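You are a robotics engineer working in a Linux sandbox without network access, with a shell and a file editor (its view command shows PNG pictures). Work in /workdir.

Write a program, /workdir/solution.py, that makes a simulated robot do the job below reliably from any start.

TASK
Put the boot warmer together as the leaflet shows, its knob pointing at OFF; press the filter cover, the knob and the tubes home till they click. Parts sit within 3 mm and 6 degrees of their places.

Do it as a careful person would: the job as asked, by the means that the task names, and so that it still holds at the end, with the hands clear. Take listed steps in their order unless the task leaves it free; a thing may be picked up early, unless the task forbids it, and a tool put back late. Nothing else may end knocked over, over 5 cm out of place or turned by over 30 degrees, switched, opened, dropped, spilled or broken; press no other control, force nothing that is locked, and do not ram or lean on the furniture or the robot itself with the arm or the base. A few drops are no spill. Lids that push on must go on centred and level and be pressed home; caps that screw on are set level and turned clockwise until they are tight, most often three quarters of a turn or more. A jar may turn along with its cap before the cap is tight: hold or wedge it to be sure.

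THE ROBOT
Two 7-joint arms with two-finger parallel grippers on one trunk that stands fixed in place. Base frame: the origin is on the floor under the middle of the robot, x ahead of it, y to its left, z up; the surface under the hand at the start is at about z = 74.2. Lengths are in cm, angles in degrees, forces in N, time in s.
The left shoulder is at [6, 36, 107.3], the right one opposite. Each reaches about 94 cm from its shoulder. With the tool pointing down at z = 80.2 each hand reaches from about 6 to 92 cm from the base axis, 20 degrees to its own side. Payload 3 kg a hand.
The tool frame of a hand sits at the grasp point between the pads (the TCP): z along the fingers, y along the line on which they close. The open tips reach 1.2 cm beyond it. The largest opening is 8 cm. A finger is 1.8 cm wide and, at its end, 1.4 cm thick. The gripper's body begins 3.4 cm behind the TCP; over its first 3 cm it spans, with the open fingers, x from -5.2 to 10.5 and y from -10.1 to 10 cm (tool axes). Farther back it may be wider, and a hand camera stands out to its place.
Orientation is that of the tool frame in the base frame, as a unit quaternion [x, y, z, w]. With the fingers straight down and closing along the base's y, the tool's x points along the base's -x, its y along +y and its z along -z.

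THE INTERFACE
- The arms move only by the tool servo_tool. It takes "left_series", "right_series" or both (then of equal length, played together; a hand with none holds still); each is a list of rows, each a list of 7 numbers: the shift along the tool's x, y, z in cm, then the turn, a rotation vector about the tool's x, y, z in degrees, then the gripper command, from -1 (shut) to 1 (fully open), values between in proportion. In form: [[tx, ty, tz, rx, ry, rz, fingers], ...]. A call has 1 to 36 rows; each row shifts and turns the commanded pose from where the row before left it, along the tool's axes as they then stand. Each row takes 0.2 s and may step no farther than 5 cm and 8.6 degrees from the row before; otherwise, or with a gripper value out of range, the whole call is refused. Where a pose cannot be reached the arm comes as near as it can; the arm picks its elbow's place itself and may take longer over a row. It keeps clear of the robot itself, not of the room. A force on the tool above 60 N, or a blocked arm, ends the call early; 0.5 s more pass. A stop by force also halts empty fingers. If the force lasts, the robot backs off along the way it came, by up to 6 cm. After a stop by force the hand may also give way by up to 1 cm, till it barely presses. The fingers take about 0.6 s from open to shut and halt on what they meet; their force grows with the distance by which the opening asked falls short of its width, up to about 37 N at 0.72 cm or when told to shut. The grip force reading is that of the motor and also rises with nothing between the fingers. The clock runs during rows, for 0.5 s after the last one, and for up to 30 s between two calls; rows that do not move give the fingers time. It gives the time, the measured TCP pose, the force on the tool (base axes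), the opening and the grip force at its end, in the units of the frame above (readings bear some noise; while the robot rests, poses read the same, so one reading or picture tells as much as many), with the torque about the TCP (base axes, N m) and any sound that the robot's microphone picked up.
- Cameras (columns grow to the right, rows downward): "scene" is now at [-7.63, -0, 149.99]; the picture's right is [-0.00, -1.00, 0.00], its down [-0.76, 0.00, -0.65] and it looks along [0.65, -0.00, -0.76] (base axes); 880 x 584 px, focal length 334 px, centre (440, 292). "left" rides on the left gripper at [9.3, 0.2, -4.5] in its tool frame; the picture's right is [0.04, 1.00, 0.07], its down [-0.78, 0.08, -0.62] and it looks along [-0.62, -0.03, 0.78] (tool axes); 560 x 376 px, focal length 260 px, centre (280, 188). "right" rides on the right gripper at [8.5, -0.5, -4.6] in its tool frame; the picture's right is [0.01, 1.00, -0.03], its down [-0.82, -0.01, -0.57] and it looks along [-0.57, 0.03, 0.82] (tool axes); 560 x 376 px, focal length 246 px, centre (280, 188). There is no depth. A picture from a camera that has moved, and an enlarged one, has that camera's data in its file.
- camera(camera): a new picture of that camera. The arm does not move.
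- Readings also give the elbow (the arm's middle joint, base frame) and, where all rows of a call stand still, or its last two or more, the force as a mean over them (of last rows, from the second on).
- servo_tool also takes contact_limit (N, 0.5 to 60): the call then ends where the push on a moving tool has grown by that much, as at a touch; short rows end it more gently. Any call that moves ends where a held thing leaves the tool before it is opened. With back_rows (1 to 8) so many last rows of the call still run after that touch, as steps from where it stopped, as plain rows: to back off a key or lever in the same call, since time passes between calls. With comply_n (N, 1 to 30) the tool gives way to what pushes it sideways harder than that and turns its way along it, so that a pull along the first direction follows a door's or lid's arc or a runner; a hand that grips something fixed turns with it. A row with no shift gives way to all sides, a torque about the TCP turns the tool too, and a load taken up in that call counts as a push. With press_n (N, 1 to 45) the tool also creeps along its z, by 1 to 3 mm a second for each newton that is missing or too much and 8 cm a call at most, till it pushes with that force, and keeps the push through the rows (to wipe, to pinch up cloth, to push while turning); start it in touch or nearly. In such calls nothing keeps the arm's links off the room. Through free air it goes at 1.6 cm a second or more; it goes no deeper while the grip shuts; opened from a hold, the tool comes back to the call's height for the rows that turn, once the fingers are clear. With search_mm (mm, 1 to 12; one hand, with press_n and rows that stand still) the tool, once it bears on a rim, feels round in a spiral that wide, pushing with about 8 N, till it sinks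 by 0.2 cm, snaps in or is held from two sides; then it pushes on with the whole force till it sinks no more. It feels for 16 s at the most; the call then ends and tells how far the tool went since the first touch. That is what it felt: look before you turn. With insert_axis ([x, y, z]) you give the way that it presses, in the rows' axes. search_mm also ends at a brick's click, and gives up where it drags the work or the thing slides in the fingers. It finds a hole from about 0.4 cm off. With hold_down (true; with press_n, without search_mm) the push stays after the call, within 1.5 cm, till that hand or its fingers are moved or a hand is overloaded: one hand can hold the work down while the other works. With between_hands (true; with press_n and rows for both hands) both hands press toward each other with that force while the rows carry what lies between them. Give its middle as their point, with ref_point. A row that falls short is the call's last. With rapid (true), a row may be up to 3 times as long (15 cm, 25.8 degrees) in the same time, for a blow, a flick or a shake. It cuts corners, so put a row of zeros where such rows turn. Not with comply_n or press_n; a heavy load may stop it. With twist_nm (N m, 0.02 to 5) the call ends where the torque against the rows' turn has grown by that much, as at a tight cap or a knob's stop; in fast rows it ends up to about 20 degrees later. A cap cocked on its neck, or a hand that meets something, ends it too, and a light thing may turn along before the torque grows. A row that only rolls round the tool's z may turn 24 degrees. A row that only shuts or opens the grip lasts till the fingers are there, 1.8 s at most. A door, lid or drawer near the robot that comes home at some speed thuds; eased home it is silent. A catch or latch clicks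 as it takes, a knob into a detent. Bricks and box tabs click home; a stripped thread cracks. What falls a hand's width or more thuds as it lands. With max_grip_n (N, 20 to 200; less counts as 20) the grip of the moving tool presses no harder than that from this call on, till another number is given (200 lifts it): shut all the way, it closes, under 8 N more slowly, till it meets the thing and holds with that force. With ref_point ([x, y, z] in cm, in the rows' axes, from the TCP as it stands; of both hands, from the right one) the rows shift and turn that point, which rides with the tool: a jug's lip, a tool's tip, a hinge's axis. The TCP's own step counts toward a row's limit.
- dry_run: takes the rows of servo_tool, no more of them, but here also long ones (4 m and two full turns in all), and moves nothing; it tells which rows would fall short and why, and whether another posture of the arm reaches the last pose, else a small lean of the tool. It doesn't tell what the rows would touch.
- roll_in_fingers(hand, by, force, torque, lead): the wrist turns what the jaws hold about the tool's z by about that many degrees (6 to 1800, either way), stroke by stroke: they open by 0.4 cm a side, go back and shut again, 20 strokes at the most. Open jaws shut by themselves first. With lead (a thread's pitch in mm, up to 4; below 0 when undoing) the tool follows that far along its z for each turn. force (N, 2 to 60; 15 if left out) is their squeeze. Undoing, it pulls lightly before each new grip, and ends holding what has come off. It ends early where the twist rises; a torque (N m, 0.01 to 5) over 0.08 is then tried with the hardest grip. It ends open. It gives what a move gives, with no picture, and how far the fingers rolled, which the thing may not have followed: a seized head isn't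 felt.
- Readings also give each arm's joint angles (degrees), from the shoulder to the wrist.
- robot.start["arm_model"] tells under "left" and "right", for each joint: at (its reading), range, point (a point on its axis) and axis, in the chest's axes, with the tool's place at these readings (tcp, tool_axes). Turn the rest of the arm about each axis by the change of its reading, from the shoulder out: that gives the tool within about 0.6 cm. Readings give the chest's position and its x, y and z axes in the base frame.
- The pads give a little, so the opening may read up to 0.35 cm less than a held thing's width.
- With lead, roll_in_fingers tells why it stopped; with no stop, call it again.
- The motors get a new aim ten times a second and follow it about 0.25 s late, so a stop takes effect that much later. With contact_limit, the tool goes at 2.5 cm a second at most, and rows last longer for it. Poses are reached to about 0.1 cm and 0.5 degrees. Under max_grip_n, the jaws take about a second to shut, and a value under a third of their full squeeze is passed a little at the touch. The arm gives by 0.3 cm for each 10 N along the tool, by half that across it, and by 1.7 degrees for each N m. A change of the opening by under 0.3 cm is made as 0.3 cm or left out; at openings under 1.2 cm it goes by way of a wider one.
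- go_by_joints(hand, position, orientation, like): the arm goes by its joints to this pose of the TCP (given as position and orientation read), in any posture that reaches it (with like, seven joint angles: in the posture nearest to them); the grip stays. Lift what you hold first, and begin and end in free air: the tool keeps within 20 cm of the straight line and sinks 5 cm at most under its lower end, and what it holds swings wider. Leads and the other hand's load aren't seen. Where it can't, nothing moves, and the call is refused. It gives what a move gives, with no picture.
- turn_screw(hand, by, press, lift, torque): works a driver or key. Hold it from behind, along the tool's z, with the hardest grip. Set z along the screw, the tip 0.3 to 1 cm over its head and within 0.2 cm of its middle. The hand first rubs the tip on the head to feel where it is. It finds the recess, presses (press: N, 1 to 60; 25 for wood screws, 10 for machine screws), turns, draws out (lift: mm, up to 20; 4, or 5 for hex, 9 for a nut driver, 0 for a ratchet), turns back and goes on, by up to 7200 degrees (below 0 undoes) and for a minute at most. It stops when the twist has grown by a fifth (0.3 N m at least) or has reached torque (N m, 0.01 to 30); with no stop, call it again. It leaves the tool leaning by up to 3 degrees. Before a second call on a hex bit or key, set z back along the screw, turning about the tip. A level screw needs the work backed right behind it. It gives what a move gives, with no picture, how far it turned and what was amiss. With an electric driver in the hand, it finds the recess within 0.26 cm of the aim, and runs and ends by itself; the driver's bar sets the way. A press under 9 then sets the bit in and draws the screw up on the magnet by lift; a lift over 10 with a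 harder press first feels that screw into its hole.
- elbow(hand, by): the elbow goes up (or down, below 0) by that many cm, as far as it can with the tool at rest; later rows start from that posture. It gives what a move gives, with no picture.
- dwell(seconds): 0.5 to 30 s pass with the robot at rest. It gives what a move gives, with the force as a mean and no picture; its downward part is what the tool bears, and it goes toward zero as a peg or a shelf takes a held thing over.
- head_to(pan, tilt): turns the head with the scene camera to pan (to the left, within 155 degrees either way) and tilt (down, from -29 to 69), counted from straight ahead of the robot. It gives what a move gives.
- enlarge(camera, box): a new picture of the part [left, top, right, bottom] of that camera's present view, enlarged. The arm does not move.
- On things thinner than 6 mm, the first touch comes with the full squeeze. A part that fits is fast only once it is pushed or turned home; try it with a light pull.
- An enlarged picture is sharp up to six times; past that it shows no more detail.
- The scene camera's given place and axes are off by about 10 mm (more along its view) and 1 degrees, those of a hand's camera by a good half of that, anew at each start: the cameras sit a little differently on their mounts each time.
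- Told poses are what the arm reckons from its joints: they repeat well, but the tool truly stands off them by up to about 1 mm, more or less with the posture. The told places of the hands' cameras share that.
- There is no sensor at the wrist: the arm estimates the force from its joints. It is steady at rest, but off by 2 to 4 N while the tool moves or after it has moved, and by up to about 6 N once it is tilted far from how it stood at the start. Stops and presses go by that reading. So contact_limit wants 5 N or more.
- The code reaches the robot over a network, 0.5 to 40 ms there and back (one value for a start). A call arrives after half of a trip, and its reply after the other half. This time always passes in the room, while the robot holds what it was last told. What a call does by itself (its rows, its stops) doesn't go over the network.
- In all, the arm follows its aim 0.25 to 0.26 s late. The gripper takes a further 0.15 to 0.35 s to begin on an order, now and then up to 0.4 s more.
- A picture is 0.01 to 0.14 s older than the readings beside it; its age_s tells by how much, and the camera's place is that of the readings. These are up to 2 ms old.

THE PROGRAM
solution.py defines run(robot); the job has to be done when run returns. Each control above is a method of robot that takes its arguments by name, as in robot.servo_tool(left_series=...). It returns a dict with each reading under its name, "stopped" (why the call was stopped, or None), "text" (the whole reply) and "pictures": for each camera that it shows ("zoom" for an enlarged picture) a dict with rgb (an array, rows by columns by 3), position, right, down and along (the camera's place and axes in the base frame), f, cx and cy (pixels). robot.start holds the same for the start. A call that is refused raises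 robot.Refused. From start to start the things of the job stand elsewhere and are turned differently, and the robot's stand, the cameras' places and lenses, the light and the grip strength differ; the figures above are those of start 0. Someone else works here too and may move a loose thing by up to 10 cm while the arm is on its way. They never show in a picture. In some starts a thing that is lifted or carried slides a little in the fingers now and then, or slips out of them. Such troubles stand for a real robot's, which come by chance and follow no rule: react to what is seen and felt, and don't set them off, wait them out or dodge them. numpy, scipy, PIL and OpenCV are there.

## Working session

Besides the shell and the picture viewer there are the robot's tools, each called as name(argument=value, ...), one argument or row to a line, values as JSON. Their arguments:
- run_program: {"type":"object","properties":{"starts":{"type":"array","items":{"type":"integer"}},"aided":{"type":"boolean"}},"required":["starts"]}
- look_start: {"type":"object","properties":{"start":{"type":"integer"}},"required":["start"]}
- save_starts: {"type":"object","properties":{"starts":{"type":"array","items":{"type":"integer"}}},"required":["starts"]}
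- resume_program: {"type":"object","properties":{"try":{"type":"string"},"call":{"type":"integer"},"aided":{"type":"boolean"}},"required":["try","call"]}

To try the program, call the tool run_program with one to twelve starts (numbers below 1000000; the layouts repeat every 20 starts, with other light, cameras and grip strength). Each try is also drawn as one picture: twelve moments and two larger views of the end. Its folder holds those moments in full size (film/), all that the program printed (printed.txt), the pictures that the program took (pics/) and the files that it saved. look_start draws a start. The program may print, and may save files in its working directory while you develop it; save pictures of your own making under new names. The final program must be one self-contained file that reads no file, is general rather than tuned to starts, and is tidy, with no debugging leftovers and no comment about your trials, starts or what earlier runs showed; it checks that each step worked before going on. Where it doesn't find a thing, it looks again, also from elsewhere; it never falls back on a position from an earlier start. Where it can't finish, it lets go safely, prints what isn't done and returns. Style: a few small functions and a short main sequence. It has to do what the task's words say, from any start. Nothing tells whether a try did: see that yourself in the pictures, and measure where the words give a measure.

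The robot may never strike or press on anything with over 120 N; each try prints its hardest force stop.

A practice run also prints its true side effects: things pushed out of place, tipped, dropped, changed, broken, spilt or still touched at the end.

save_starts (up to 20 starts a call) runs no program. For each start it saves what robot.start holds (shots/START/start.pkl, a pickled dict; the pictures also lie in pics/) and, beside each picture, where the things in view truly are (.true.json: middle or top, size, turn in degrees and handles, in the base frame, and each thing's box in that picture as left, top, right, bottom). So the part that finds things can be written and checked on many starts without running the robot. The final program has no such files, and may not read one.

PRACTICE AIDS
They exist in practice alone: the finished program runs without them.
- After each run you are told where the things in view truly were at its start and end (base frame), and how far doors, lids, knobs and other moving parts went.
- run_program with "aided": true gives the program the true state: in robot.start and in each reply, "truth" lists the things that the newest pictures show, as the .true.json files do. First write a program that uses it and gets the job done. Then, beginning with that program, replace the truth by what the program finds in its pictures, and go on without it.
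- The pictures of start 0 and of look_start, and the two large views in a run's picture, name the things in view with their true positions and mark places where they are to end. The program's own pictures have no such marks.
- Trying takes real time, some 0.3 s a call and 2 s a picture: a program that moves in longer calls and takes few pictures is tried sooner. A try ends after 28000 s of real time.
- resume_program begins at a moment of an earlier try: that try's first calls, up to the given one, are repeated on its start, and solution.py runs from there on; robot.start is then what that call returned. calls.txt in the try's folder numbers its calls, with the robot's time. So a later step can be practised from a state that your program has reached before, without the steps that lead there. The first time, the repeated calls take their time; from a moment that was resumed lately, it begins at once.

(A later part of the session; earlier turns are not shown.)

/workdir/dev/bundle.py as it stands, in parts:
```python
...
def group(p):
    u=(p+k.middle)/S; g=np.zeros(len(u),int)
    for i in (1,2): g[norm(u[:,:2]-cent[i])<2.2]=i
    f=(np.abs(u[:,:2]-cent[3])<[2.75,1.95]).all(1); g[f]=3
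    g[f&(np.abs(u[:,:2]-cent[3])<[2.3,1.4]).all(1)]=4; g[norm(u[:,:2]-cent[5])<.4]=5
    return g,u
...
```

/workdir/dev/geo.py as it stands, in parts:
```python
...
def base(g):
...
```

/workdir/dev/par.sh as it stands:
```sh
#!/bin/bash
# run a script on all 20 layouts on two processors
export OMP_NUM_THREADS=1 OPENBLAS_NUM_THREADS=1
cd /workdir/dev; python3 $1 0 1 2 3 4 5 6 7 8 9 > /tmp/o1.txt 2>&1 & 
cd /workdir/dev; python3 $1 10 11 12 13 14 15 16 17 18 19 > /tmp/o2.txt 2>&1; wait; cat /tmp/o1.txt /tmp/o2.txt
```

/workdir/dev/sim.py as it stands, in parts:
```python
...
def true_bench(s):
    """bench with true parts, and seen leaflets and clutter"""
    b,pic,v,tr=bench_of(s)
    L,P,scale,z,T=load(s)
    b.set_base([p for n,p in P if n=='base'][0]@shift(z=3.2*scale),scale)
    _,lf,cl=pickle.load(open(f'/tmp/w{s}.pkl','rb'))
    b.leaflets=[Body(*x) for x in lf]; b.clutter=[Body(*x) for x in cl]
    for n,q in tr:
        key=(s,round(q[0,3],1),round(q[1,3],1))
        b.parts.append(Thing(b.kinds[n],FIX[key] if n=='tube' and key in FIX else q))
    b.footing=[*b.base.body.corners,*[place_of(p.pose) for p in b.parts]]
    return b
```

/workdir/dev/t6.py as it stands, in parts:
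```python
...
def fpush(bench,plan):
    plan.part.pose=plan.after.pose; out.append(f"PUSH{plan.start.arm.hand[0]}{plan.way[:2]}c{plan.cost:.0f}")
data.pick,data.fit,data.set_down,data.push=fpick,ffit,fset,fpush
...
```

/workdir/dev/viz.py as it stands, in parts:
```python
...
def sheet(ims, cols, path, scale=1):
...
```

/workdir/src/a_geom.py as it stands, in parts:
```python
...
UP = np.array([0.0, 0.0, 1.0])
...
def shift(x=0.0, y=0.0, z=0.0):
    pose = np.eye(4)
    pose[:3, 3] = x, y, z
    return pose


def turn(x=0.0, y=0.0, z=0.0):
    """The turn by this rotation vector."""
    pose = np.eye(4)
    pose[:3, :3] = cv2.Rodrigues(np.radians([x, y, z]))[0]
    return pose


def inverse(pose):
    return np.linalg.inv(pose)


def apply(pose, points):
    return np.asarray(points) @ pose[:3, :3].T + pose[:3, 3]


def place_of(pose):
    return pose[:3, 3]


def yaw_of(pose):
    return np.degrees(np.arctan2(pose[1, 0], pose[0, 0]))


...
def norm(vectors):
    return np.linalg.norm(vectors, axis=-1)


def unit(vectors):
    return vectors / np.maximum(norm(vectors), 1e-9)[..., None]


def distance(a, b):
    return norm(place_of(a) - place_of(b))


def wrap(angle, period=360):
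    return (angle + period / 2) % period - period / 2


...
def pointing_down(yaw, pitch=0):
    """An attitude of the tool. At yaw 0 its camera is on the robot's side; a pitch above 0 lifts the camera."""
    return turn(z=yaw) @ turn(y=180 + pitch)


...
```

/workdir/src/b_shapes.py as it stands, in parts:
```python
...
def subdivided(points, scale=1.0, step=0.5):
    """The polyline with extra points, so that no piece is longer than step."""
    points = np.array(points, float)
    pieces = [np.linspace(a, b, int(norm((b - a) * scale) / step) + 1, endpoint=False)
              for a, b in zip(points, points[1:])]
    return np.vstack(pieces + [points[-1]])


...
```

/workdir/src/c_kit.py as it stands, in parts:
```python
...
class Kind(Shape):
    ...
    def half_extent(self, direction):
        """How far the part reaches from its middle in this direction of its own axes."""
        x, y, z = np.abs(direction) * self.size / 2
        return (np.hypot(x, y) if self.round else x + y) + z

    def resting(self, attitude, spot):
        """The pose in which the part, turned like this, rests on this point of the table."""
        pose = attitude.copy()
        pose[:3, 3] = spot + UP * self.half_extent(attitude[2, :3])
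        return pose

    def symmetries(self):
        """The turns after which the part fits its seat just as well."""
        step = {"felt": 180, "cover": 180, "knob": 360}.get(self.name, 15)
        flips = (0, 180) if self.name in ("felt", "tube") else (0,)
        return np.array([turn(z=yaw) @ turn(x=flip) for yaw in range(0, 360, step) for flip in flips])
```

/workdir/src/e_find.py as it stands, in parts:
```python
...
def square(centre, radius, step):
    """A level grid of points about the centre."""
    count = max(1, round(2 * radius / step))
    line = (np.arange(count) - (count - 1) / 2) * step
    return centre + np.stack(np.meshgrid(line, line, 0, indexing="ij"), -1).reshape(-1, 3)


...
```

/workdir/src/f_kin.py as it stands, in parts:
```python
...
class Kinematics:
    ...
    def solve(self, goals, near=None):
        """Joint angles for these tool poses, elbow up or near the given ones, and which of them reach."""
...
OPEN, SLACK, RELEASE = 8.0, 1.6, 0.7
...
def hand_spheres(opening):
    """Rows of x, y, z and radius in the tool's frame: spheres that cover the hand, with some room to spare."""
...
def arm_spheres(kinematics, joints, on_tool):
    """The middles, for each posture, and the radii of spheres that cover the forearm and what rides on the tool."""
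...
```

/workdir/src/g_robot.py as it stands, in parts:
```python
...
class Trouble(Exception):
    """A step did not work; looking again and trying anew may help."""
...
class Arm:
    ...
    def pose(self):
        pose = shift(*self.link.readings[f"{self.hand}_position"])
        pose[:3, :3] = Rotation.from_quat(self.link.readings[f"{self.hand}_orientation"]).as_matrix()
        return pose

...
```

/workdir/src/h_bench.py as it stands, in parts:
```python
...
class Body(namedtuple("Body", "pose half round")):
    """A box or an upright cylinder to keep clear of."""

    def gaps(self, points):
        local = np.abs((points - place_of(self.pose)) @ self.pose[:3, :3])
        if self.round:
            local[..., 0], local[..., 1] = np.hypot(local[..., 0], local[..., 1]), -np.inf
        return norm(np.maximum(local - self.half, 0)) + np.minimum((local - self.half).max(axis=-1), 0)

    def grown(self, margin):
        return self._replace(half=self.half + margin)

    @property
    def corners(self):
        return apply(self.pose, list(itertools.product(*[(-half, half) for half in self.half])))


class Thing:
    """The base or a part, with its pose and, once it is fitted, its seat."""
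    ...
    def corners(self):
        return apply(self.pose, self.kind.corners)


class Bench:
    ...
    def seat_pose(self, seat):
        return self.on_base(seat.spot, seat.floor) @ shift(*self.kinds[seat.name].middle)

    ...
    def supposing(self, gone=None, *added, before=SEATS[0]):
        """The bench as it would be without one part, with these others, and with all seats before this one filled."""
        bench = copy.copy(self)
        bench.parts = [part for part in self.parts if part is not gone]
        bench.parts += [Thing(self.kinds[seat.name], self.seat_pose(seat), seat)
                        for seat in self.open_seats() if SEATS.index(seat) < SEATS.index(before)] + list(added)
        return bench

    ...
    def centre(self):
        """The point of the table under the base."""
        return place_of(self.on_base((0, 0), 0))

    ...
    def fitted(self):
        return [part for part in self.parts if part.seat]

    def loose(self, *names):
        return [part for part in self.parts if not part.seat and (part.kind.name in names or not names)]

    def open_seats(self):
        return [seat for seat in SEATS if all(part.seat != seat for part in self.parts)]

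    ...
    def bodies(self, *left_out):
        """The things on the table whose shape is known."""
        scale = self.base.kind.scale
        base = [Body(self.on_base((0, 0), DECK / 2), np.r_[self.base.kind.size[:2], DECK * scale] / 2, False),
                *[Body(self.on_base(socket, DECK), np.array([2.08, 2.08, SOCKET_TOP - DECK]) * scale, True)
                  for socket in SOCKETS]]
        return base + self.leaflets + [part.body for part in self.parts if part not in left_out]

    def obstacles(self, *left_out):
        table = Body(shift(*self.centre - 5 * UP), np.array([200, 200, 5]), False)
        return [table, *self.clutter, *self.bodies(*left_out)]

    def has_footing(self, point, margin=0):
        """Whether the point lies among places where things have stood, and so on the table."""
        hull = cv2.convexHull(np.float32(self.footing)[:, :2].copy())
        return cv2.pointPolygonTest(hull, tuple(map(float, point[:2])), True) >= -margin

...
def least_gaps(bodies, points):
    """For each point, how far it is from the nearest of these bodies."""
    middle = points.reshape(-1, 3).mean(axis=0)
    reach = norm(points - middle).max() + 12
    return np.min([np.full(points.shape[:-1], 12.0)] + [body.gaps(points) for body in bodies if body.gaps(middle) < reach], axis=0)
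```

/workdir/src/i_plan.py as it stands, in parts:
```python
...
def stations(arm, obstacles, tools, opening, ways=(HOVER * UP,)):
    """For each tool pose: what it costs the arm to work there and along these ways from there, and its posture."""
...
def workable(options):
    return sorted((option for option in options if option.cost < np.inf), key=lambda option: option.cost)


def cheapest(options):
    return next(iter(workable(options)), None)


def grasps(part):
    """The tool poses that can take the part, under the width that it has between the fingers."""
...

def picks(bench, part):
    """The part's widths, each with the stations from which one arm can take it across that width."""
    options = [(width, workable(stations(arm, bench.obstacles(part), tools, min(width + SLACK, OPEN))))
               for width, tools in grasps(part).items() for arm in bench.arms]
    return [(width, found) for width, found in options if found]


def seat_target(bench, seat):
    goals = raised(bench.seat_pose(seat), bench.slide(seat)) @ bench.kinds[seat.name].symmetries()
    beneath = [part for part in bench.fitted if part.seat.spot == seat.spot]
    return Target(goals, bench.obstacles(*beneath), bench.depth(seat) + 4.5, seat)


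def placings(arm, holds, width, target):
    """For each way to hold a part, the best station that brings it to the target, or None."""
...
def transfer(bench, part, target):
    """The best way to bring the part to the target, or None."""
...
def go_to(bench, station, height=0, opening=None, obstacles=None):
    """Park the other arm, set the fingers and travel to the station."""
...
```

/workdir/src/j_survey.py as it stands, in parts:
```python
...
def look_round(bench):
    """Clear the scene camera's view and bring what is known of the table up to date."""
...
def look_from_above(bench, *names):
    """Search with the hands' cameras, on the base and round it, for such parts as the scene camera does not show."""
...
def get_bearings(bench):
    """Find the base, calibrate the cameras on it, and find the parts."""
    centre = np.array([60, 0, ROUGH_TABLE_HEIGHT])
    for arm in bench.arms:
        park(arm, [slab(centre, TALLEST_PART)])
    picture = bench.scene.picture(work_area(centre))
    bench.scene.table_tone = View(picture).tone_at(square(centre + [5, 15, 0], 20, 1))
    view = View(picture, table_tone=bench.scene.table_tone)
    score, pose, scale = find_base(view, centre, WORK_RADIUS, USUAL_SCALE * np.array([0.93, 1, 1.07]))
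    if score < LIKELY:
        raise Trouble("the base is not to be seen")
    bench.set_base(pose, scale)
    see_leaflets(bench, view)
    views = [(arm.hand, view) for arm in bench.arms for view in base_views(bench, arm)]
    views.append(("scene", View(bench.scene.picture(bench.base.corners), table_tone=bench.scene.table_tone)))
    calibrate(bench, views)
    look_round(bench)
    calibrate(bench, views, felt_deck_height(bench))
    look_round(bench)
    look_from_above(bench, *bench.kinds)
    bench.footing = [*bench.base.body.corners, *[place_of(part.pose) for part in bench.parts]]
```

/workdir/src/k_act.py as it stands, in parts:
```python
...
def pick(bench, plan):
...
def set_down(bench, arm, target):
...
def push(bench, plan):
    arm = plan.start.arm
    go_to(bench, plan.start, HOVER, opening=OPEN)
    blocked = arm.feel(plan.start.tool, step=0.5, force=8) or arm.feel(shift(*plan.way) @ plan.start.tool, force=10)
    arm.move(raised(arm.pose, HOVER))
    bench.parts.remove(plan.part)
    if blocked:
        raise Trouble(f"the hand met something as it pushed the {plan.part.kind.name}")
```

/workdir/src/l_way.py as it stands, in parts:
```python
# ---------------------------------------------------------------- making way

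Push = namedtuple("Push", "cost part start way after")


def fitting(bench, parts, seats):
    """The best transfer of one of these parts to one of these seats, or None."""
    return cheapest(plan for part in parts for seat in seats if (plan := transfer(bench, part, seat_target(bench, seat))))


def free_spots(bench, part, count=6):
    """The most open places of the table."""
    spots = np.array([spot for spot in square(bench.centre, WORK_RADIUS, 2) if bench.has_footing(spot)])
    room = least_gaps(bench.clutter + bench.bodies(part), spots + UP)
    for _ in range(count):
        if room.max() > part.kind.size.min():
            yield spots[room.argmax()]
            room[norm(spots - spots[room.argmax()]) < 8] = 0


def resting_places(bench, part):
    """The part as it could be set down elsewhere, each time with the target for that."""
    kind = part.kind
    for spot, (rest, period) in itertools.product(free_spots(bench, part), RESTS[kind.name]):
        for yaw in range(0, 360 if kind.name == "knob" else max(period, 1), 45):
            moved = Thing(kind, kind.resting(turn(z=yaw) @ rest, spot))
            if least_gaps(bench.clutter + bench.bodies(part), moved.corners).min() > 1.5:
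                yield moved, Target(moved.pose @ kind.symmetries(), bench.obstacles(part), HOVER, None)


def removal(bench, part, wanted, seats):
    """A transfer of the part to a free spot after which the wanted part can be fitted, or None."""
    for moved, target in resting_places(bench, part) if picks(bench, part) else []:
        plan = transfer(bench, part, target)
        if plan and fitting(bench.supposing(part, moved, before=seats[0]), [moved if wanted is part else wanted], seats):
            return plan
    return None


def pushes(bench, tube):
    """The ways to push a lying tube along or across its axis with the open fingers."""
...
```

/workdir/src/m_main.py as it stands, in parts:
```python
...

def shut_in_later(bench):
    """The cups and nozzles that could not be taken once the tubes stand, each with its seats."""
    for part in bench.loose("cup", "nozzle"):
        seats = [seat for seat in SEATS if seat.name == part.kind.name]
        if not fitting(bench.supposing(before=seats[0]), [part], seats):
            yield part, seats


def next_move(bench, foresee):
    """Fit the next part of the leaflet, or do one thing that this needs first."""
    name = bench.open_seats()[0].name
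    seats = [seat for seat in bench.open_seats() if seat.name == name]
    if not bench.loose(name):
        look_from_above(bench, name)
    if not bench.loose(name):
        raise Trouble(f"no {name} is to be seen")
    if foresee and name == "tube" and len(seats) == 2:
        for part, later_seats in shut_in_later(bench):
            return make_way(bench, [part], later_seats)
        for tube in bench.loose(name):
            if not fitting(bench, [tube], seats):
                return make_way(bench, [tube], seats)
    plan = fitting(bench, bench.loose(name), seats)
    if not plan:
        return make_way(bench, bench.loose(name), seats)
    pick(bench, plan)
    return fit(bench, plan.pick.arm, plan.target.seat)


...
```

```bash
cd /workdir && cat >> dev/sim.py <<'E'
def top(b,extra=()):
    k=5; im=np.full((70*k,120*k,3),255,np.uint8)
    px=lambda p:(np.c_[(65-p[:,1]),(105-p[:,0])]*k).astype(np.int32)
    for x in range(40,105,10): cv2.line(im,(0,(105-x)*k),(120*k,(105-x)*k),(220,220,220)); cv2.putText(im,str(x),(0,(105-x)*k),0,.35,(0,0,0))
    for y in range(-50,65,10): cv2.line(im,((65-y)*k,0),((65-y)*k,70*k),(220,220,220)); cv2.putText(im,str(y),((65-y)*k,70*k-3),0,.35,(0,0,0))
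    for c in b.clutter: cv2.circle(im,tuple(map(int,px(place_of(c.pose)[None])[0])),int(c.half[0]*k),(0,180,180))
    for w in b.leaflets: cv2.polylines(im,[px(w.corners[[0,1,3,2]])],True,(255,0,0))
    for t in [b.base]+b.parts:
        cv2.polylines(im,[cv2.convexHull(px(t.corners))],True,(0,0,0)); cv2.putText(im,t.kind.name[:2],tuple(map(int,px(place_of(t.pose)[None])[0]-[7,-3])),0,.4,(0,0,200))
    for s in SEATS[1:5]: cv2.polylines(im,[cv2.convexHull(px(apply(b.seat_pose(s),b.kinds[s.name].corners)))],True,(0,150,0))
    return im
def why(b,part):
    obs=b.obstacles(part); names=['table']+['clutter']*len(b.clutter)+['base','sock','sock']+['leaf']*len(b.leaflets)+[p.kind.name for p in b.parts if p is not part]
    rows=[]
    for width,tools in grasps(part).items():
        for arm in b.arms:
            j,ok=arm.kinematics.solve(tools); m,r=arm_spheres(arm.kinematics,j,hand_spheres(width+SLACK))
            g=np.array([np.min([o.gaps(m+h*UP) for h in (0,2,4,6.5)],0)-r for o in obs])
            for k,t in enumerate(tools):
                o,sp=np.unravel_index(g[:,k].argmin(),g[:,k].shape)
                seats=[s for s in b.open_seats() if s.name==part.kind.name]
                pl=[placings(arm,[inverse(t)@part.pose],width,seat_target(b,s))[0] for s in seats] if ok[k] and g[:,k].min()>-1.5 else []
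                rows.append((g[:,k].min(),ok[k],f"{arm.hand[0]} w{width} yaw{wrap(yaw_of(t)+180):.0f} p{np.degrees(np.arcsin(t[2,0])):.0f} gap{g[:,k].min():.1f} {names[o]} sph{sp} place{[p and round(p.cost) for p in pl]}",any(pl)))
    print(part.kind.name,place_of(part.pose),'reach',sum(r[1] for r in rows),'/',len(rows))
    for r in sorted([r for r in rows if r[3]],key=lambda r:-r[0])[:3]: print('   +',r[2])
    for r in sorted([r for r in rows if r[1] and not r[3]],key=lambda r:-r[0])[:2]: print('   -',r[2])
E
cat > dev/t7.py <<'E'
from sim import *
np.set_printoptions(precision=1,suppress=True,linewidth=200)
ims=[]
for s,n in [(0,'tube'),(6,'tube'),(8,'tube'),(12,'tube'),(13,'nozzle'),(14,'tube'),(15,'cover'),(18,'cover'),(19,'cup')]:
    b=true_bench(s); im=top(b); cv2.putText(im,str(s),(30,20),0,.7,(0,0,0)); ims.append(im)
    first=[x for x in SEATS if x.name==n][0]
    b.parts=[p for p in b.parts if p.kind.name not in [x.name for x in SEATS[:SEATS.index(first)]]]
    b=b.supposing(before=first); print('==',s)
    for p in b.loose(n): why(b,p)
sheet(ims,3,'/tmp/top.png')
E
cd dev && python3 t7.py
```

```text
== 0
tube [62.6 39.2 75.9] reach 22 / 48
   + l w3.3 yaw-169 p-15 gap-1.5 clutter sph6 place[6, 6]
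   + l w3.3 yaw11 p15 gap-1.5 clutter sph7 place[6, 6]
   - l w3.3 yaw-169 p-0 gap-1.6 clutter sph6 place[]
   - l w3.3 yaw11 p-0 gap-1.6 clutter sph7 place[]
tube [ 57.6 -16.7  75.9] reach 38 / 48
   + l w3.3 yaw-65 p-0 gap0.6 table sph2 place[8, 8]
   + r w3.3 yaw-65 p-0 gap0.6 table sph0 place[None, 13]
   + l w3.3 yaw-65 p-0 gap0.6 table sph2 place[8, 8]
   - l w3.3 yaw-65 p15 gap0.5 table sph2 place[None, None]
   - l w3.3 yaw115 p-15 gap0.5 table sph0 place[None, None]
== 6
tube [81.6 -8.5 74.9] reach 7 / 48
   + r w3.5 yaw74 p-0 gap-0.2 leaf sph8 place[8, 8]
   + r w3.5 yaw74 p-15 gap-0.6 base sph30 place[6, 6]
   + r w3.5 yaw-106 p15 gap-0.6 base sph8 place[6, 6]
   - r w3.5 yaw-106 p45 gap-3.0 sock sph32 place[]
tube [ 66.4 -31.3  74.9] reach 23 / 48
   + r w3.5 yaw166 p-30 gap0.1 base sph8 place[4, 4]
   + r w3.5 yaw-14 p30 gap0.1 base sph31 place[4, 4]
   + r w3.5 yaw166 p-15 gap0.0 base sph8 place[6, 6]
   - r w3.5 yaw166 p15 gap-0.6 base sph8 place[None, None]
   - r w3.5 yaw-14 p-15 gap-0.6 base sph31 place[None, None]
== 8
tube [73.8 37.7 75.4] reach 18 / 48
   + l w3.6 yaw-10 p-0 gap0.7 table sph2 place[8, 8]
   + l w3.6 yaw170 p-0 gap0.7 table sph2 place[8, 8]
   + l w3.6 yaw-10 p-0 gap0.7 table sph2 place[8, 8]
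   - l w3.6 yaw-10 p15 gap0.6 table sph2 place[None, None]
   - l w3.6 yaw170 p-15 gap0.6 table sph0 place[None, None]
tube [81.4  8.2 75.4] reach 9 / 48
   - l w3.6 yaw91 p-0 gap-3.7 leaf sph8 place[]
   - l w3.6 yaw-89 p-0 gap-3.7 leaf sph31 place[]
== 12
tube [71.9 39.6 75.7] reach 20 / 48
   + l w3.4 yaw-172 p-15 gap0.1 clutter sph8 place[6, 6]
   + l w3.4 yaw8 p15 gap0.1 clutter sph31 place[6, 6]
   + l w3.4 yaw-172 p-0 gap-0.9 clutter sph8 place[8, 8]
   - l w3.4 yaw8 p-0 gap-1.6 clutter sph19 place[]
   - l w3.4 yaw-172 p-0 gap-1.6 clutter sph20 place[]
tube [83.3  4.7 75.7] reach 1 / 48
   + r w3.4 yaw-98 p45 gap-1.3 clutter sph13 place[3, 2]
== 13
nozzle [60.3 29.1 77.5] reach 146 / 288
   + l w4.3 yaw98 p-0 gap3.5 table sph1 place[0, 0]
   + l w4.3 yaw-67 p15 gap3.4 table sph2 place[0, 0]
   + l w4.3 yaw-82 p15 gap3.4 table sph2 place[0, 0]
   - l w4.3 yaw-67 p45 gap-1.6 tube sph53 place[]
   - r w4.3 yaw-82 p45 gap-1.9 tube sph53 place[]
nozzle [74.8  6.5 77.5] reach 146 / 288
   + l w4.3 yaw20 p15 gap1.3 tube sph56 place[0, 0]
   + l w4.3 yaw35 p15 gap0.8 tube sph45 place[0, 0]
   + l w4.3 yaw5 p15 gap0.3 tube sph45 place[0, 0]
   - l w4.3 yaw50 p-0 gap-1.6 tube sph45 place[]
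   - l w4.3 yaw170 p-0 gap-1.6 leaf sph45 place[]
== 14
tube [77.9 -1.6 82. ] reach 125 / 288
   + l w3.6 yaw-3 p-15 gap6.3 leaf sph43 place[0, 0]
   + r w3.6 yaw-3 p-15 gap6.3 leaf sph43 place[0, 0]
   + r w3.6 yaw12 p-15 gap5.9 leaf sph39 place[0, 0]
   - r w3.6 yaw-78 p45 gap-1.7 leaf sph19 place[]
   - l w3.6 yaw72 p45 gap-1.7 leaf sph8 place[]
tube [ 77.1 -16.   76.3] reach 15 / 48
   - r w3.6 yaw-102 p45 gap-2.4 leaf sph31 place[]
   - r w3.6 yaw78 p-30 gap-2.5 leaf sph8 place[]
== 15
cover [ 29.2 -13.3  75.3] reach 20 / 24
   + l w5.5 yaw58 p-30 gap-0.5 base sph9 place[5]
   + l w5.5 yaw-122 p30 gap-0.5 base sph30 place[3]
   + l w5.5 yaw-122 p-0 gap-0.8 base sph30 place[2]
   - l w5.5 yaw-122 p45 gap-1.0 nozzle sph38 place[None]
   - r w5.5 yaw-122 p-30 gap-1.6 base sph30 place[]
== 18
cover [67.9 18.9 75.2] reach 13 / 24
   + l w5.5 yaw165 p-15 gap-0.7 nozzle sph37 place[2]
   + l w5.5 yaw-15 p15 gap-0.7 nozzle sph33 place[2]
   + l w5.5 yaw-15 p-0 gap-0.8 base sph8 place[2]
   - r w5.5 yaw165 p45 gap-1.6 base sph19 place[]
   - l w5.5 yaw165 p30 gap-1.6 base sph19 place[]
== 19
cup [ 74.3 -16.8  75.5] reach 120 / 288
   + r w5.4 yaw17 p15 gap-0.6 leaf sph39 place[0, 0]
   + r w5.4 yaw2 p15 gap-0.7 tube sph45 place[0, 0]
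   + r w5.4 yaw-13 p15 gap-1.0 tube sph45 place[0, 0]
   - r w5.4 yaw-178 p15 gap-1.8 tube sph54 place[]
   - r w5.4 yaw17 p-15 gap-2.2 tube sph55 place[]
cup [ 59.2 -30.3  75.5] reach 139 / 288
   + r w5.4 yaw-98 p45 gap0.6 table sph2 place[2, 2]
   + r w5.4 yaw172 p45 gap0.6 table sph2 place[2, 2]
   + r w5.4 yaw-128 p45 gap0.6 table sph2 place[2, 2]
   - l w5.4 yaw-83 p-30 gap-1.6 base sph45 place[]
   - l w5.4 yaw-98 p-30 gap-2.2 base sph45 place[]
```

View /tmp/top.png

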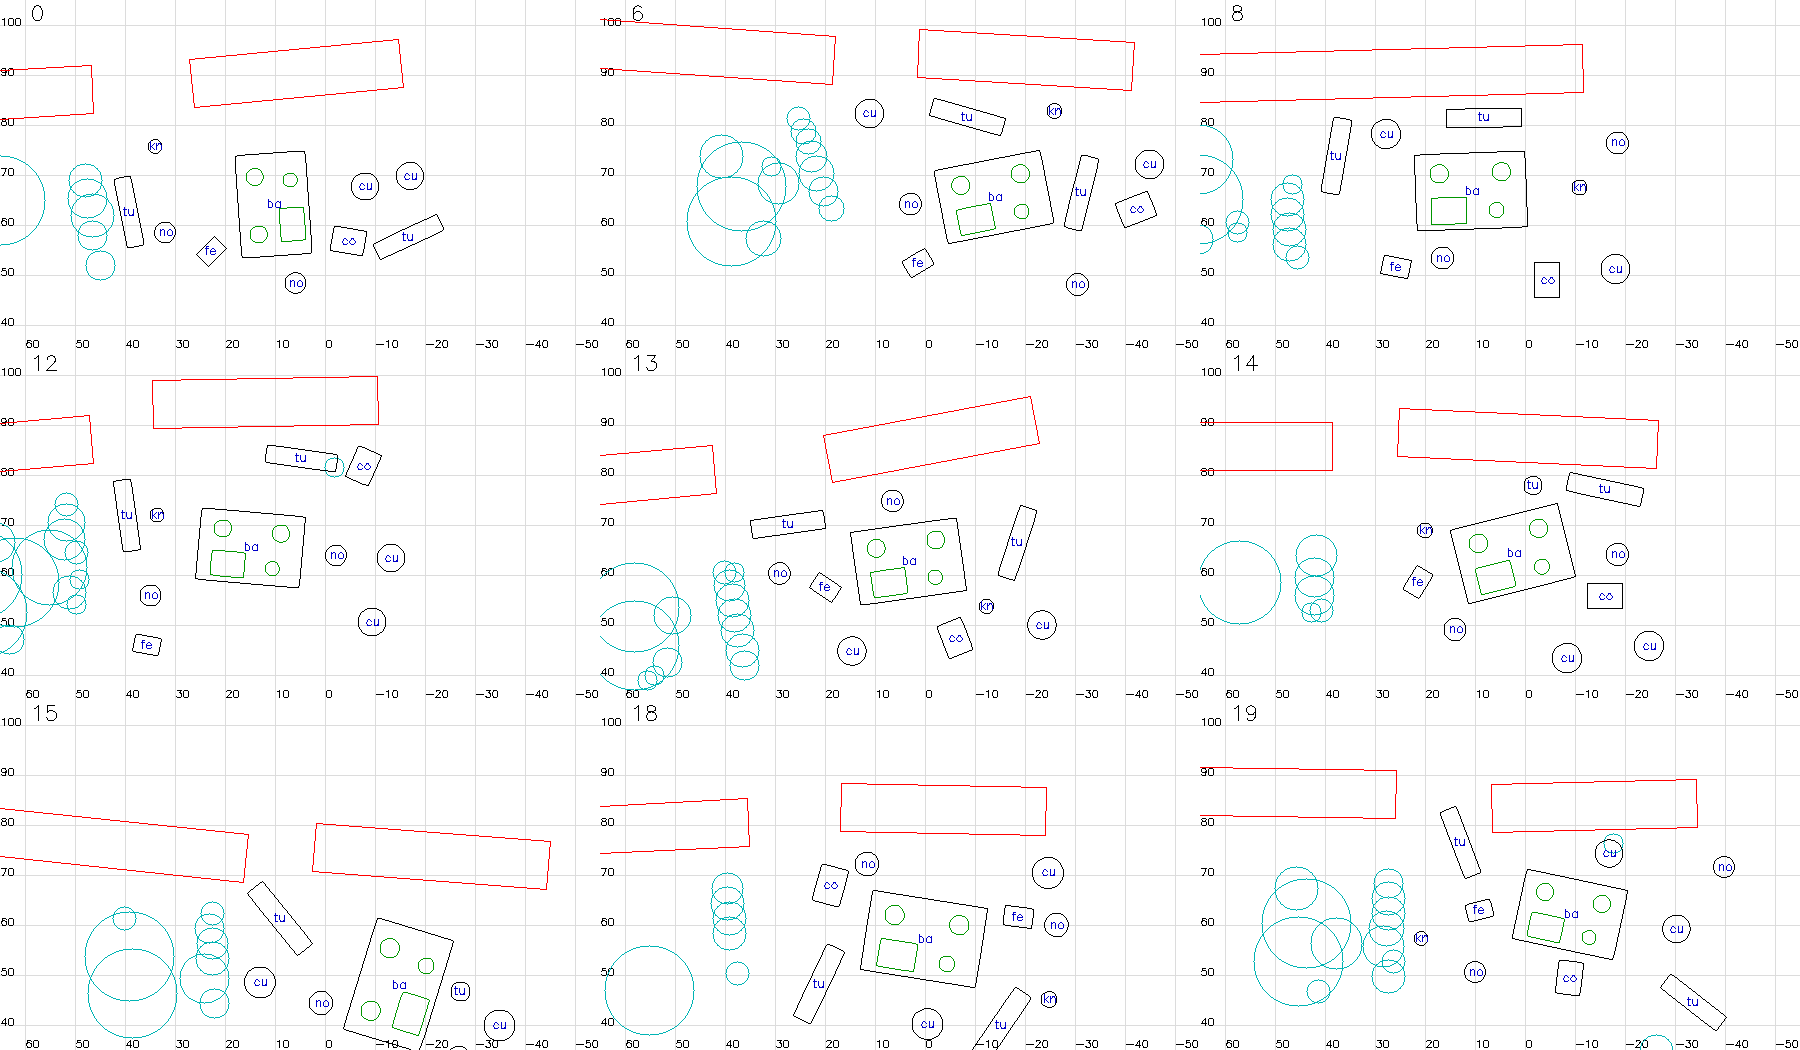

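```bash
cd /workdir && python3 - <<'E'
import re
def sub(path, old, new, count=1):
    s=open(path).read(); assert old in s,(path,old[:50]); open(path,'w').write(s.replace(old,new,count))
def repl_def(path,name,new):
    s=open(path).read(); m=re.search(r'^def %s\(.*?(?=^\n\n|\Z)'%name,s,re.S|re.M); assert m,name
    open(path,'w').write(s[:m.start()]+new.strip('\n')+'\n'+s[m.end():])
open('dev/ed.py','w').write('''import re,glob,textwrap
def sub(old,new):
    hits=[p for p in glob.glob('/workdir/src/*.py') if old in open(p).read()]
    assert len(hits)==1 and open(hits[0]).read().count(old)==1,(hits,old[:60])
    s=open(hits[0]).read(); open(hits[0],'w').write(s.replace(old,new))
def redef(new,name=None):
    """replace a top-level function/class, or a method if the text is indented"""
    new=new.strip('\\n'); ind=re.match(' *',new).group() if new else ''
    name=name or re.search(r'(?:def|class) (\\w+)',new).group(1)
    pat=r'^%s(?:def|class) %s\\b.*?(?=^\\n%s|\\Z)'%(ind,name,'(?:    [@d]|\\n)' if ind else '\\n')
    hits=[(p,m) for p in glob.glob('/workdir/src/*.py') for m in re.finditer(pat,open(p).read(),re.S|re.M)]
    assert len(hits)==1,(name,len(hits))
    p,m=hits[0]; s=open(p).read()
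    open(p,'w').write(s[:m.start()]+new+'\\n'+s[m.end():] if new else s[:m.start()]+s[m.end()+2:])
''')
E
cd dev && python3 - <<'E'
from ed import *
redef('''
def heading_of(part):
    """The yaw of a lying part's axis, or of an upright part's length."""
    return yaw_of(part.pose if part.upright else part.pose @ turn(y=90))


def grasps(part, shallow):
    """The tool poses that can take the part, under the width that it has between the fingers."""
    kind, axes = part.kind, part.pose[:3, :3]
    height = kind.half_extent(axes[2])
    tips = -height + ((FRAME_TOP - DECK) * kind.scale + 0.1 if kind.name == "felt" else 0.4)
    tips = max(tips, height - 3.4) if part.upright else max(height - 4, -1.1)
    tips += shallow * np.clip(height - 0.8 - tips, 0, 0.7 if part.upright else 0.5)
    yaws = range(0, 360, 15 if kind.round and part.upright else 90)
    rolls = (-14, -7, 0, 7, 14) if shallow and kind.name == "tube" and not part.upright else (0,)
    found = {}
    for yaw, pitch, roll in itertools.product(yaws, (-30, -15, 0, 15, 30, 45), rolls):
        upward = turn(z=heading_of(part) + yaw) @ turn(x=roll)
        length, width = (2 * kind.half_extent(axis @ axes) for axis in upward[:3, :2].T)
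        level = tips + (np.abs(turn(y=pitch)[2, :3]) @ [0.9, 0, 1.2] if part.upright else 1.2)
        ends = [0] if part.upright or length < 6.4 else [np.sign(pitch)] if abs(pitch) > 15 else [-1, 0, 1]
        if width < OPEN - 1:
            found.setdefault(round(width, 1), []).extend(
                shift(*place_of(part.pose)) @ upward @ shift(end * (length / 2 - 2.2), 0, level) @ pointing_down(0, pitch)
                for end in ends)
    return found
''','grasps')
redef('''
def picks(bench, part):
    """The part's widths, each with stations from which one arm can take it across that width."""
    for shallow, arm in itertools.product((False, True), bench.arms):
        for width, tools in grasps(part, shallow).items():
            if found := workable(stations(arm, bench.obstacles(part), tools, min(width + SLACK, OPEN))):
                yield width, [station._replace(cost=station.cost + 6 * shallow) for station in found]
''')
sub('''    @property
    def body(self):''','''    @property
    def upright(self):
        return abs(self.pose[2, 2]) > 0.7

    @property
    def body(self):''')
redef('''
    def supposing(self, gone=None, *added, filled=()):
        """The bench as it would be without one part, with these others, and with these seats filled."""
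        bench = copy.copy(self)
        bench.parts = [part for part in self.parts if part is not gone]
        bench.parts += [Thing(self.kinds[seat.name], self.seat_pose(seat), seat)
                        for seat in self.open_seats() if seat in filled] + list(added)
        return bench
''')
open('/workdir/src/l_way.py','w').write('''# ---------------------------------------------------------------- making way

Push = namedtuple("Push", "cost part opening start way")


def fitting(bench, parts, seats):
    """The best transfer of one of these parts to one of these seats, or None."""
    plans = [transfer(bench, part, seat_target(bench, seat)) for part in parts for seat in seats]
    return cheapest(plan for plan in plans if plan)


def fits_in_its_turn(bench, part):
    """Whether the part can be brought to its seat from where it lies, once the parts before it are fitted."""
    seats = [seat for seat in bench.open_seats() if seat.name == part.kind.name]
    earlier = SEATS[:SEATS.index(seats[-1]) + 1]
    return all(fitting(bench.supposing(filled=set(earlier) - {seat}), [part], [seat]) for seat in seats)


def free_spots(bench, part, count=8):
    """The most open places of the table."""
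    spots = np.array([spot for spot in square(bench.centre, WORK_RADIUS, 2) if bench.has_footing(spot)])
    room = least_gaps(bench.clutter + bench.bodies(part), spots + UP) - 0.05 * norm(spots - bench.centre)
    for _ in range(count):
        if room.max() > 2:
            yield spots[room.argmax()]
            room[norm(spots - spots[room.argmax()]) < 8] = 0


def resting_places(bench, part):
    """The part as it could be set down elsewhere, each time with the target for that."""
    kind = part.kind
    for spot, (rest, period) in itertools.product(free_spots(bench, part), RESTS[kind.name]):
        for yaw in range(0, 360 if kind.name == "knob" else max(period, 1), 45):
            moved = Thing(kind, kind.resting(turn(z=yaw) @ rest, spot))
            if least_gaps(bench.clutter + bench.bodies(part), moved.corners).min() > 1.5:
                yield moved, Target(moved.pose @ kind.symmetries(), bench.obstacles(part), HOVER, None)


def removal(bench, part, wanted):
    """A transfer of the part to a spot from which it can be fitted, out of the wanted part's way, or None."""
    for moved, target in resting_places(bench, part) if any(picks(bench, part)) else []:
        out_of_the_way = part is wanted or distance(moved.pose, wanted.pose) > NEAR
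        plan = out_of_the_way and transfer(bench, part, target)
        if plan and fits_in_its_turn(bench.supposing(part, moved), moved):
            return plan
    return None


def pushes(bench, part):
    """The ways to push a part along or across its length with the fingers."""
    heading, others = heading_of(part), bench.clutter + bench.bodies(part)
    along, across = turn(z=heading)[:3, :2].T
    half_length, half_width = (part.kind.half_extent(axis @ part.pose[:3, :3]) for axis in (along, across))
    opening = float(np.clip(half_length - 1.5, 1.3, OPEN))
    reaches = (along, half_length + opening / 2 + 3.3), (across, half_width + 1.5)
    for sign, (axis, reach), length in itertools.product((1, -1), reaches, (3, 4.5, 7, 11, 16, 21)):
        way, start = sign * axis * length, place_of(part.pose) - sign * axis * reach
        swept = part.corners[::5] + subdivided([0 * way, way], step=2)[1:, None]
        if least_gaps(others, swept).min() > 0.3 and bench.has_footing(place_of(part.pose) + way):
            tools = [shift(*start[:2], bench.centre[2] + height) @ pointing_down(heading + yaw, pitch)
                     for yaw in (0, 180) for pitch in range(-24, 25, 6) for height in (1.9, 2.6)]
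            station = cheapest(moving for arm in bench.arms for lowered, moving in zip(
                stations(arm, bench.obstacles(), tools, opening),
                stations(arm, bench.obstacles(part), tools, opening, (way, way + HOVER * UP))) if lowered.cost < np.inf)
            if station:
                yield Push(station.cost + length / 3, part, opening, station, way)


def after_push(bench, plan):
    """The bench and the part as they would be after this push."""
    moved = Thing(plan.part.kind, shift(*plan.way - 0.6 * unit(plan.way)) @ plan.part.pose)
    return bench.supposing(plan.part, moved), moved


def freeing_push(bench, part):
    """The first of one or two pushes after which the part can be taken, or None."""
    firsts = workable(pushes(bench, part)) if np.ptp(part.corners[:, 2]) < 5 else []
    singles = ((plan, after_push(bench, plan)) for plan in firsts)
    pairs = ((plan, after_push(state[0], then)) for plan in firsts for state in [after_push(bench, plan)]
             for then in pushes(*state) if abs(unit(then.way) @ unit(plan.way)) < 0.5)
    return next((plan for plan, state in itertools.chain(singles, pairs) if any(picks(*state))), None)


def remedies(bench, wanted):
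    """Plans, or None for each that cannot be made, that bring this part nearer to being taken: the best first."""
    near = sorted((part for part in bench.loose() if 0 < distance(part.pose, wanted.pose) < NEAR),
                  key=lambda part: distance(part.pose, wanted.pose))
    yield removal(bench, wanted, wanted)
    yield from (removal(bench, part, wanted) for part in near if any(picks(bench.supposing(part), wanted)))
    yield freeing_push(bench, wanted)
    yield from (removal(bench, part, wanted) for part in near)


def make_way(bench, parts):
    """Move one thing so that one of these parts can be brought to its seat."""
    plan = next((plan for part in parts for plan in remedies(bench, part) if plan), None)
    if not plan:
        raise Trouble(f"no way was found to take the {parts[0].kind.name}")
    if isinstance(plan, Push):
        push(bench, plan)
    else:
        pick(bench, plan)
        set_down(bench, plan.pick.arm, plan.target)


''')
sub('Push = namedtuple(','NEAR = 25\nPush = namedtuple(')
redef('','shut_in_later')
redef('''
def next_move(bench, foresee):
    """Fit the next part of the leaflet, or do one thing that this needs first."""
    name = bench.open_seats()[0].name
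    seats = [seat for seat in bench.open_seats() if seat.name == name]
    if not bench.loose(name):
        return look_from_above(bench, name)
    if foresee and name == "tube" and len(seats) == 2:
        if shut_in := [part for part in bench.loose() if not fits_in_its_turn(bench, part)]:
            return make_way(bench, shut_in)
    plan = fitting(bench, bench.loose(name), seats)
    if not plan:
        return make_way(bench, bench.loose(name))
    pick(bench, plan)
    return fit(bench, plan.pick.arm, plan.target.seat)
''')
sub("go_to(bench, plan.start, HOVER, opening=OPEN)","go_to(bench, plan.start, HOVER, plan.opening)")
sub('''    look_from_above(bench, *bench.kinds)
    bench.footing = [*bench.base.body.corners, *[place_of(part.pose) for part in bench.parts]]''','''    look_from_above(bench, *bench.kinds)
    look_round(bench)
    bench.note_footing()''')
sub('''    def has_footing(self, point, margin=0):''','''    def note_footing(self):
        self.footing += [*self.base.body.corners, *[place_of(thing.pose) for thing in self.parts + self.clutter],
                         *[corner for leaflet in self.leaflets for corner in leaflet.corners[[0, 2]]]]

    def has_footing(self, point):''')
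sub("True) >= -margin","False) >= 0")
s=open('sim.py').read()
s=s.replace("    b.footing=[*b.base.body.corners,*[place_of(p.pose) for p in b.parts]]\n","    b.clutter=[c for c in b.clutter if least_gaps([p.body for p in b.parts],place_of(c.pose)[None])[0]>1]; b.note_footing()\n").replace("grasps(part).items()","[*grasps(part,0).items(),*grasps(part,1).items()]")
open('sim.py','w').write(s)
s=open('t6.py').read().replace("plan.part.pose=plan.after.pose","plan.part.pose=after_push(bench,plan)[1].pose"); open('t6.py','w').write(s)
E
cd .. && time dev/par.sh t6.py
```

```text
0 feL3/15 coL3/15 knL3/15 noL1/15(moved [58.5 32. ]->[78.1 -3.7] t0) tuR6/45 tuL14/33 cuR2/15 cuR2/15 noR0/0 noR1/15 [44s max 19]
1 feR1/15 coR4/30 knL3/15 tuR6/45 tuL6/30 cuL2/15 cuR2/15 noL0/0 noL0/0 [31s max 20]
2 feR1/0 coR5/0 knR3/15 cuR4/0(moved [ 74.6 -24. ]->[52.   5.2] t0) tuR6/30 tuL9/15 cuR2/15 cuR2/15 noR0/0 noR0/0 [43s max 18]
3 feR1/0 coR3/15 knR3/15 cuR3/15(moved [ 80.8 -25.4]->[ 46.4 -16.6] t0) noR1/15(moved [ 81.  -12.4]->[48.4 -0.6] t0) tuR6/45 tuL8/15 cuR2/15 cuR2/15 noR0/0 noR0/0 [61s max 19]
4 feL2/0(moved [79.  10.9]->[78.6 21.4] t0) feL3/15 coR3/15 knR4/30 tuL0/0 tuL6/45 cuR2/15 cuR2/15 noR0/0 noL0/0 [25s max 14]
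5 feR1/15 coR2/15 knL3/15 tuR6/45 tuL11/0 cuR2/15 cuR2/15 noL0/0 noL1/15 [32s max 22]
6 feR1/15 coR3/15 knR6/0 tuR11/20(moved [81.6 -8.5]->[53.6  8.2] t90) tuR7/30 tuR7/15 cuR2/15 cuL2/15 noR0/0 noR1/15 [45s max 19]
7 feR1/15 coL3/15 knR3/15 tuL6/45 tuR6/45 cuR2/15 cuR2/15 noR0/0 noR1/15 [42s max 29]
8 feL1/15 coL3/15 knR3/15 cuL3/15(moved [78.2 27.8]->[52.8 30.8] t0) FAIL no way was found to take the tube [34s max 17]
9 feR1/15 coR3/15 knR3/15 tuR6/45 tuR6/45 cuL2/0 cuL2/15 noL0/0 noL0/0 [39s max 26]
10 feR1/15 coL4/30 knR3/15 tuR0/0 tuR5/45 cuR2/15 cuL2/15 noL0/0 noR0/0 [26s max 16]
11 feR2/15 coL3/15 knR3/15 tuR6/45 tuL9/15 cuR2/15 cuL2/0 noR0/0 noL0/0 [24s max 14]
12 feL2/15 coR4/15 knL3/15 tuL13/17 tuR14/47 cuL2/15 cuR2/15 noL0/0 noL0/0 [24s max 13]
13 feL3/15 coL3/15 knL3/15 noL0/0(moved [74.8  6.5]->[46.7 -0.7] t0) tuR7/30 tuL8/15 cuR2/15 cuR2/15 noL0/0 noL0/0 [55s max 24]
14 feL1/15 coR6/30 knL3/15 noL1/15(moved [ 64.1 -18.5]->[58.3 26.4] t0) tuL1/15(moved [77.9 -1.6]->[72.3 26.4] t0) FAIL no way was found to take the tube [54s max 21]
15 feL1/15 noR3/15(moved [ 33.4 -26.7]->[ 54.  -40.7] t0) noR0/0(moved [44.4  0.8]->[62.  -2.7] t0) tuR1/15(moved [ 46.7 -27.1]->[ 60.  -32.7] t0) cuR4/30(moved [ 39.9 -34.9]->[ 40.  -40.7] t0) FAIL no way was found to take the cover [46s max 11]
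16 feR1/15 coL3/15 knR3/15 tuR6/45 tuR6/45 cuL2/15 cuR2/15 noL0/0 noR0/0 [36s max 24]
17 feL1/15 coL7/15 knR3/15 cuL3/15(moved [ 64.2 -14.4]->[61.6 33.2] t0) cuR3/15(moved [ 54.6 -10.7]->[35.6 15.2] t0) FAIL no way was found to take the tube [49s max 17]
18 noR0/0(moved [ 60.  -26.3]->[43.2 12.2] t0) feR1/0 noL1/0(moved [72.2 11.6]->[ 57.2 -21.8] t0) coL10/30 knL3/15 tuR5/45 tuR6/45 cuR2/0 cuL2/15 noR0/0 noR0/0 [39s max 22]
19 feL1/15 coL3/15 knL4/15 cuR3/15(moved [ 59.2 -30.3]->[42.1 -9. ] t0) noR0/0(moved [ 71.6 -39.8]->[36.1  5. ] t0) FAIL no way was found to take the cup [59s max 21]
real	6m54.541s
user	13m25.583s
sys	0m0.960s
```

```bash
cd /workdir/dev && cat > t7.py <<'E'
from sim import *
np.set_printoptions(precision=1,suppress=True,linewidth=200)
def diag(b,arm,tools,opening,part=None,ways=(HOVER*UP,)):
    obs=b.obstacles(part); names=['table']+['clutter']*len(b.clutter)+['base','sock','sock']+['leaf']*len(b.leaflets)+[p.kind.name for p in b.parts if p is not part]
    j,ok=arm.kinematics.solve(tools); m,r=arm_spheres(arm.kinematics,j,hand_spheres(opening))
    g=np.array([np.min([o.gaps(m+h*w) for h in np.linspace(0,1,6) for w in ways],0)-r for o in obs]); rows=[]
    for k,t in enumerate(tools):
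        o,sp=np.unravel_index(g[:,k].argmin(),g[:,k].shape)
        rows.append((g[:,k].min(),f"{arm.hand[0]} ok{int(ok[k])} yaw{wrap(yaw_of(t)+180):.0f} p{np.degrees(np.arcsin(t[2,0])):.0f} gap{g[:,k].min():.1f} {names[o]} sph{sp}"))
    return [r[1] for r in sorted(rows,reverse=True)[:2]]
ims=[]
for s,n in [(8,'tube'),(14,'tube'),(17,'tube'),(15,'cover'),(19,'cup')]:
    b=true_bench(s); print('==',s); ims.append(top(b))
    for p in b.loose(n):
        b2=copy.copy(b); b2.parts=[p]
        if any(picks(b2,p)): continue
        why(b2,p)
        heading=heading_of(p); along,across=turn(z=heading)[:3,:2].T
        hl,hw=(p.kind.half_extent(a@p.pose[:3,:3]) for a in (along,across)); op=float(np.clip(hl-1.5,1.3,8))
        for sign,(axis,reach) in itertools.product((1,-1),((along,hl+op/2+3.3),(across,hw+1.5))):
            st=place_of(p.pose)-sign*axis*reach
            tools=[shift(*st[:2],b.centre[2]+h)@pointing_down(heading+y,pi) for y in (0,180) for pi in range(-24,25,6) for h in (1.9,2.6)]
            print('  push',sign*axis[:2],[diag(b2,a,tools,op) for a in b.arms][1])
        print('  ',[q.way[:2] for q in pushes(b2,p)], freeing_push(b2,p) is not None)
sheet(ims,3,'/tmp/top.png')
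E
python3 t7.py; python3 -c "
from data import *
for i,r in enumerate(hand_spheres(5)):
    if i>30: print(i,r.round(1),end=';')"
```

```text
== 8
tube [81.4  8.2 75.4] reach 54 / 288
   - r w3.6 yaw-85 p15 gap-2.0 base sph20 place[]
   - r w3.6 yaw95 p-15 gap-2.0 base sph19 place[]
  push [-0.  1.] ['r ok0 yaw91 p-0 gap-1.5 leaf sph8', 'r ok0 yaw-89 p-0 gap-1.5 leaf sph19']
  push [-1. -0.] ['r ok0 yaw-89 p-24 gap4.8 table sph55', 'r ok0 yaw-89 p-24 gap4.8 table sph55']
  push [ 0. -1.] ['r ok0 yaw-89 p-24 gap4.9 table sph55', 'r ok0 yaw-89 p-24 gap4.9 table sph55']
  push [1. 0.] ['r ok0 yaw91 p24 gap2.6 table sph55', 'r ok0 yaw91 p24 gap2.5 table sph55']
   [] False
== 14
tube [ 77.1 -16.   76.3] reach 87 / 288
   + r w3.6 yaw-98 p15 gap-0.4 leaf sph31 place[6, 6]
   + r w3.6 yaw82 p-15 gap-0.4 leaf sph8 place[6, 6]
   + r w3.6 yaw86 p-29 gap-0.6 leaf sph20 place[4, 4]
   - r w3.6 yaw74 p15 gap-1.0 leaf sph8 place[None, None]
   - r w3.6 yaw82 p-30 gap-1.5 leaf sph20 place[]
  push [-0.2 -1. ] ['r ok0 yaw78 p6 gap-3.5 base sph7', 'r ok0 yaw78 p-0 gap-4.4 leaf sph8']
  push [ 1.  -0.2] ['r ok1 yaw-102 p24 gap-1.6 tube sph3', 'r ok1 yaw78 p24 gap-1.6 tube sph2']
  push [0.2 1. ] ['r ok1 yaw78 p-0 gap1.4 table sph1', 'r ok1 yaw-102 p-0 gap1.4 table sph2']
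  push [-1.   0.2] ['r ok0 yaw78 p24 gap-5.6 leaf sph8', 'r ok0 yaw78 p24 gap-5.8 leaf sph8']
   [array([0.6, 2.9])] False
== 17
tube [66.6  6.1 74.9] reach 176 / 288
   + l w3.5 yaw-89 p-0 gap-1.3 leaf sph19 place[8, 8]
   + r w3.5 yaw91 p-0 gap-1.3 leaf sph20 place[8, 8]
   + l w3.5 yaw-91 p-15 gap-1.4 leaf sph31 place[6, 6]
   - l w3.5 yaw-87 p15 gap-1.5 leaf sph19 place[None, None]
   - l w3.5 yaw89 p15 gap-1.5 leaf sph8 place[]
  push [-0.  1.] ['r ok1 yaw91 p-24 gap1.3 table sph1', 'r ok1 yaw-89 p24 gap1.3 table sph2']
  push [-1. -0.] ['r ok0 yaw91 p24 gap-3.6 leaf sph20', 'r ok0 yaw91 p24 gap-3.8 leaf sph8']
  push [ 0. -1.] ['r ok0 yaw91 p-6 gap-1.3 leaf sph20', 'r ok0 yaw91 p-6 gap-1.3 leaf sph20']
  push [1. 0.] ['r ok1 yaw91 p-0 gap-1.6 tube sph0', 'r ok1 yaw-89 p-0 gap-1.6 tube sph3']
   [] False
== 15
cover [ 29.2 -13.3  75.3] reach 40 / 48
   + l w5.5 yaw-122 p30 gap0.0 base sph18 place[1]
   + l w5.5 yaw58 p-30 gap0.0 base sph21 place[2]
   + r w5.5 yaw58 p-0 gap-0.1 base sph21 place[2]
   - r w5.5 yaw-122 p-30 gap-1.6 base sph30 place[]
   - r w5.5 yaw58 p30 gap-1.6 base sph8 place[]
  push [0.5 0.8] ['r ok0 yaw58 p-12 gap10.6 sock sph1', 'r ok0 yaw-122 p6 gap5.3 sock sph2']
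  push [-0.8  0.5] ['r ok1 yaw-122 p24 gap-1.0 cover sph0', 'r ok1 yaw-122 p12 gap-1.0 cover sph2']
  push [-0.5 -0.8] ['r ok1 yaw-122 p24 gap-0.6 base sph17', 'r ok1 yaw-122 p18 gap-0.8 sock sph31']
  push [ 0.8 -0.5] ['r ok0 yaw58 p-12 gap2.1 base sph20', 'r ok0 yaw58 p-12 gap0.9 base sph20']
   [array([1.6, 2.5]), array([2.4, 3.8]), array([3.7, 5.9]), array([5.8, 9.3])] False
== 19
cup [ 74.3 -16.8  75.5] reach 240 / 576
   + r w5.4 yaw17 p-0 gap-0.1 sock sph45 place[0, 0]
   + r w5.4 yaw32 p-0 gap-0.2 leaf sph8 place[0, 0]
   + r w5.4 yaw2 p15 gap-0.2 leaf sph39 place[0, 0]
   - r w5.4 yaw152 p30 gap-1.5 base sph43 place[]
   - r w5.4 yaw-178 p30 gap-1.5 base sph39 place[]
  push [-0.2 -1. ] ['r ok1 yaw77 p-24 gap-4.5 leaf sph8', 'r ok1 yaw-103 p24 gap-4.5 leaf sph31']
  push [ 1.  -0.2] ['r ok1 yaw77 p18 gap-1.1 base sph7', 'r ok1 yaw-103 p-18 gap-1.1 base sph6']
  push [0.2 1. ] ['r ok1 yaw77 p-24 gap-1.4 leaf sph8', 'r ok1 yaw-103 p24 gap-1.4 leaf sph31']
  push [-1.   0.2] ['r ok1 yaw77 p-24 gap-6.8 leaf sph8', 'r ok1 yaw-103 p24 gap-6.8 leaf sph31']
   [] False
31 [ 1.1  9.3 -4.4  1.3];32 [ 0.  -7.7 -7.9  3.3];33 [ 0.  -5.1 -7.9  3.3];34 [ 0.  -2.6 -7.9  3.3];35 [ 0.   0.  -7.9  3.3];36 [ 0.   2.6 -7.9  3.3];37 [ 0.   5.1 -7.9  3.3];38 [ 0.   7.7 -7.9  3.3];39 [-4.2 -2.  -5.4  1.5];40 [-4.2 -2.  -7.3  1.5];41 [-4.2  0.  -5.4  1.5];42 [-4.2  0.  -7.3  1.5];43 [-4.2  2.  -5.4  1.5];44 [-4.2  2.  -7.3  1.5];45 [ 9.   0.  -6.2  2.5];46 [ 6.5  0.  -7.7  1.9];47 [ 4.   0.  -9.   1.9];48 [  0.   -6.3 -13.    3.3];49 [  0.    6.3 -13.    3.3];50 [  0.    0.  -12.5   5.1];51 [  0.    0.  -15.5   5.1];52 [  0.    0.  -18.5   5.1];53 [  0.    0.  -22.    5.1];
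```

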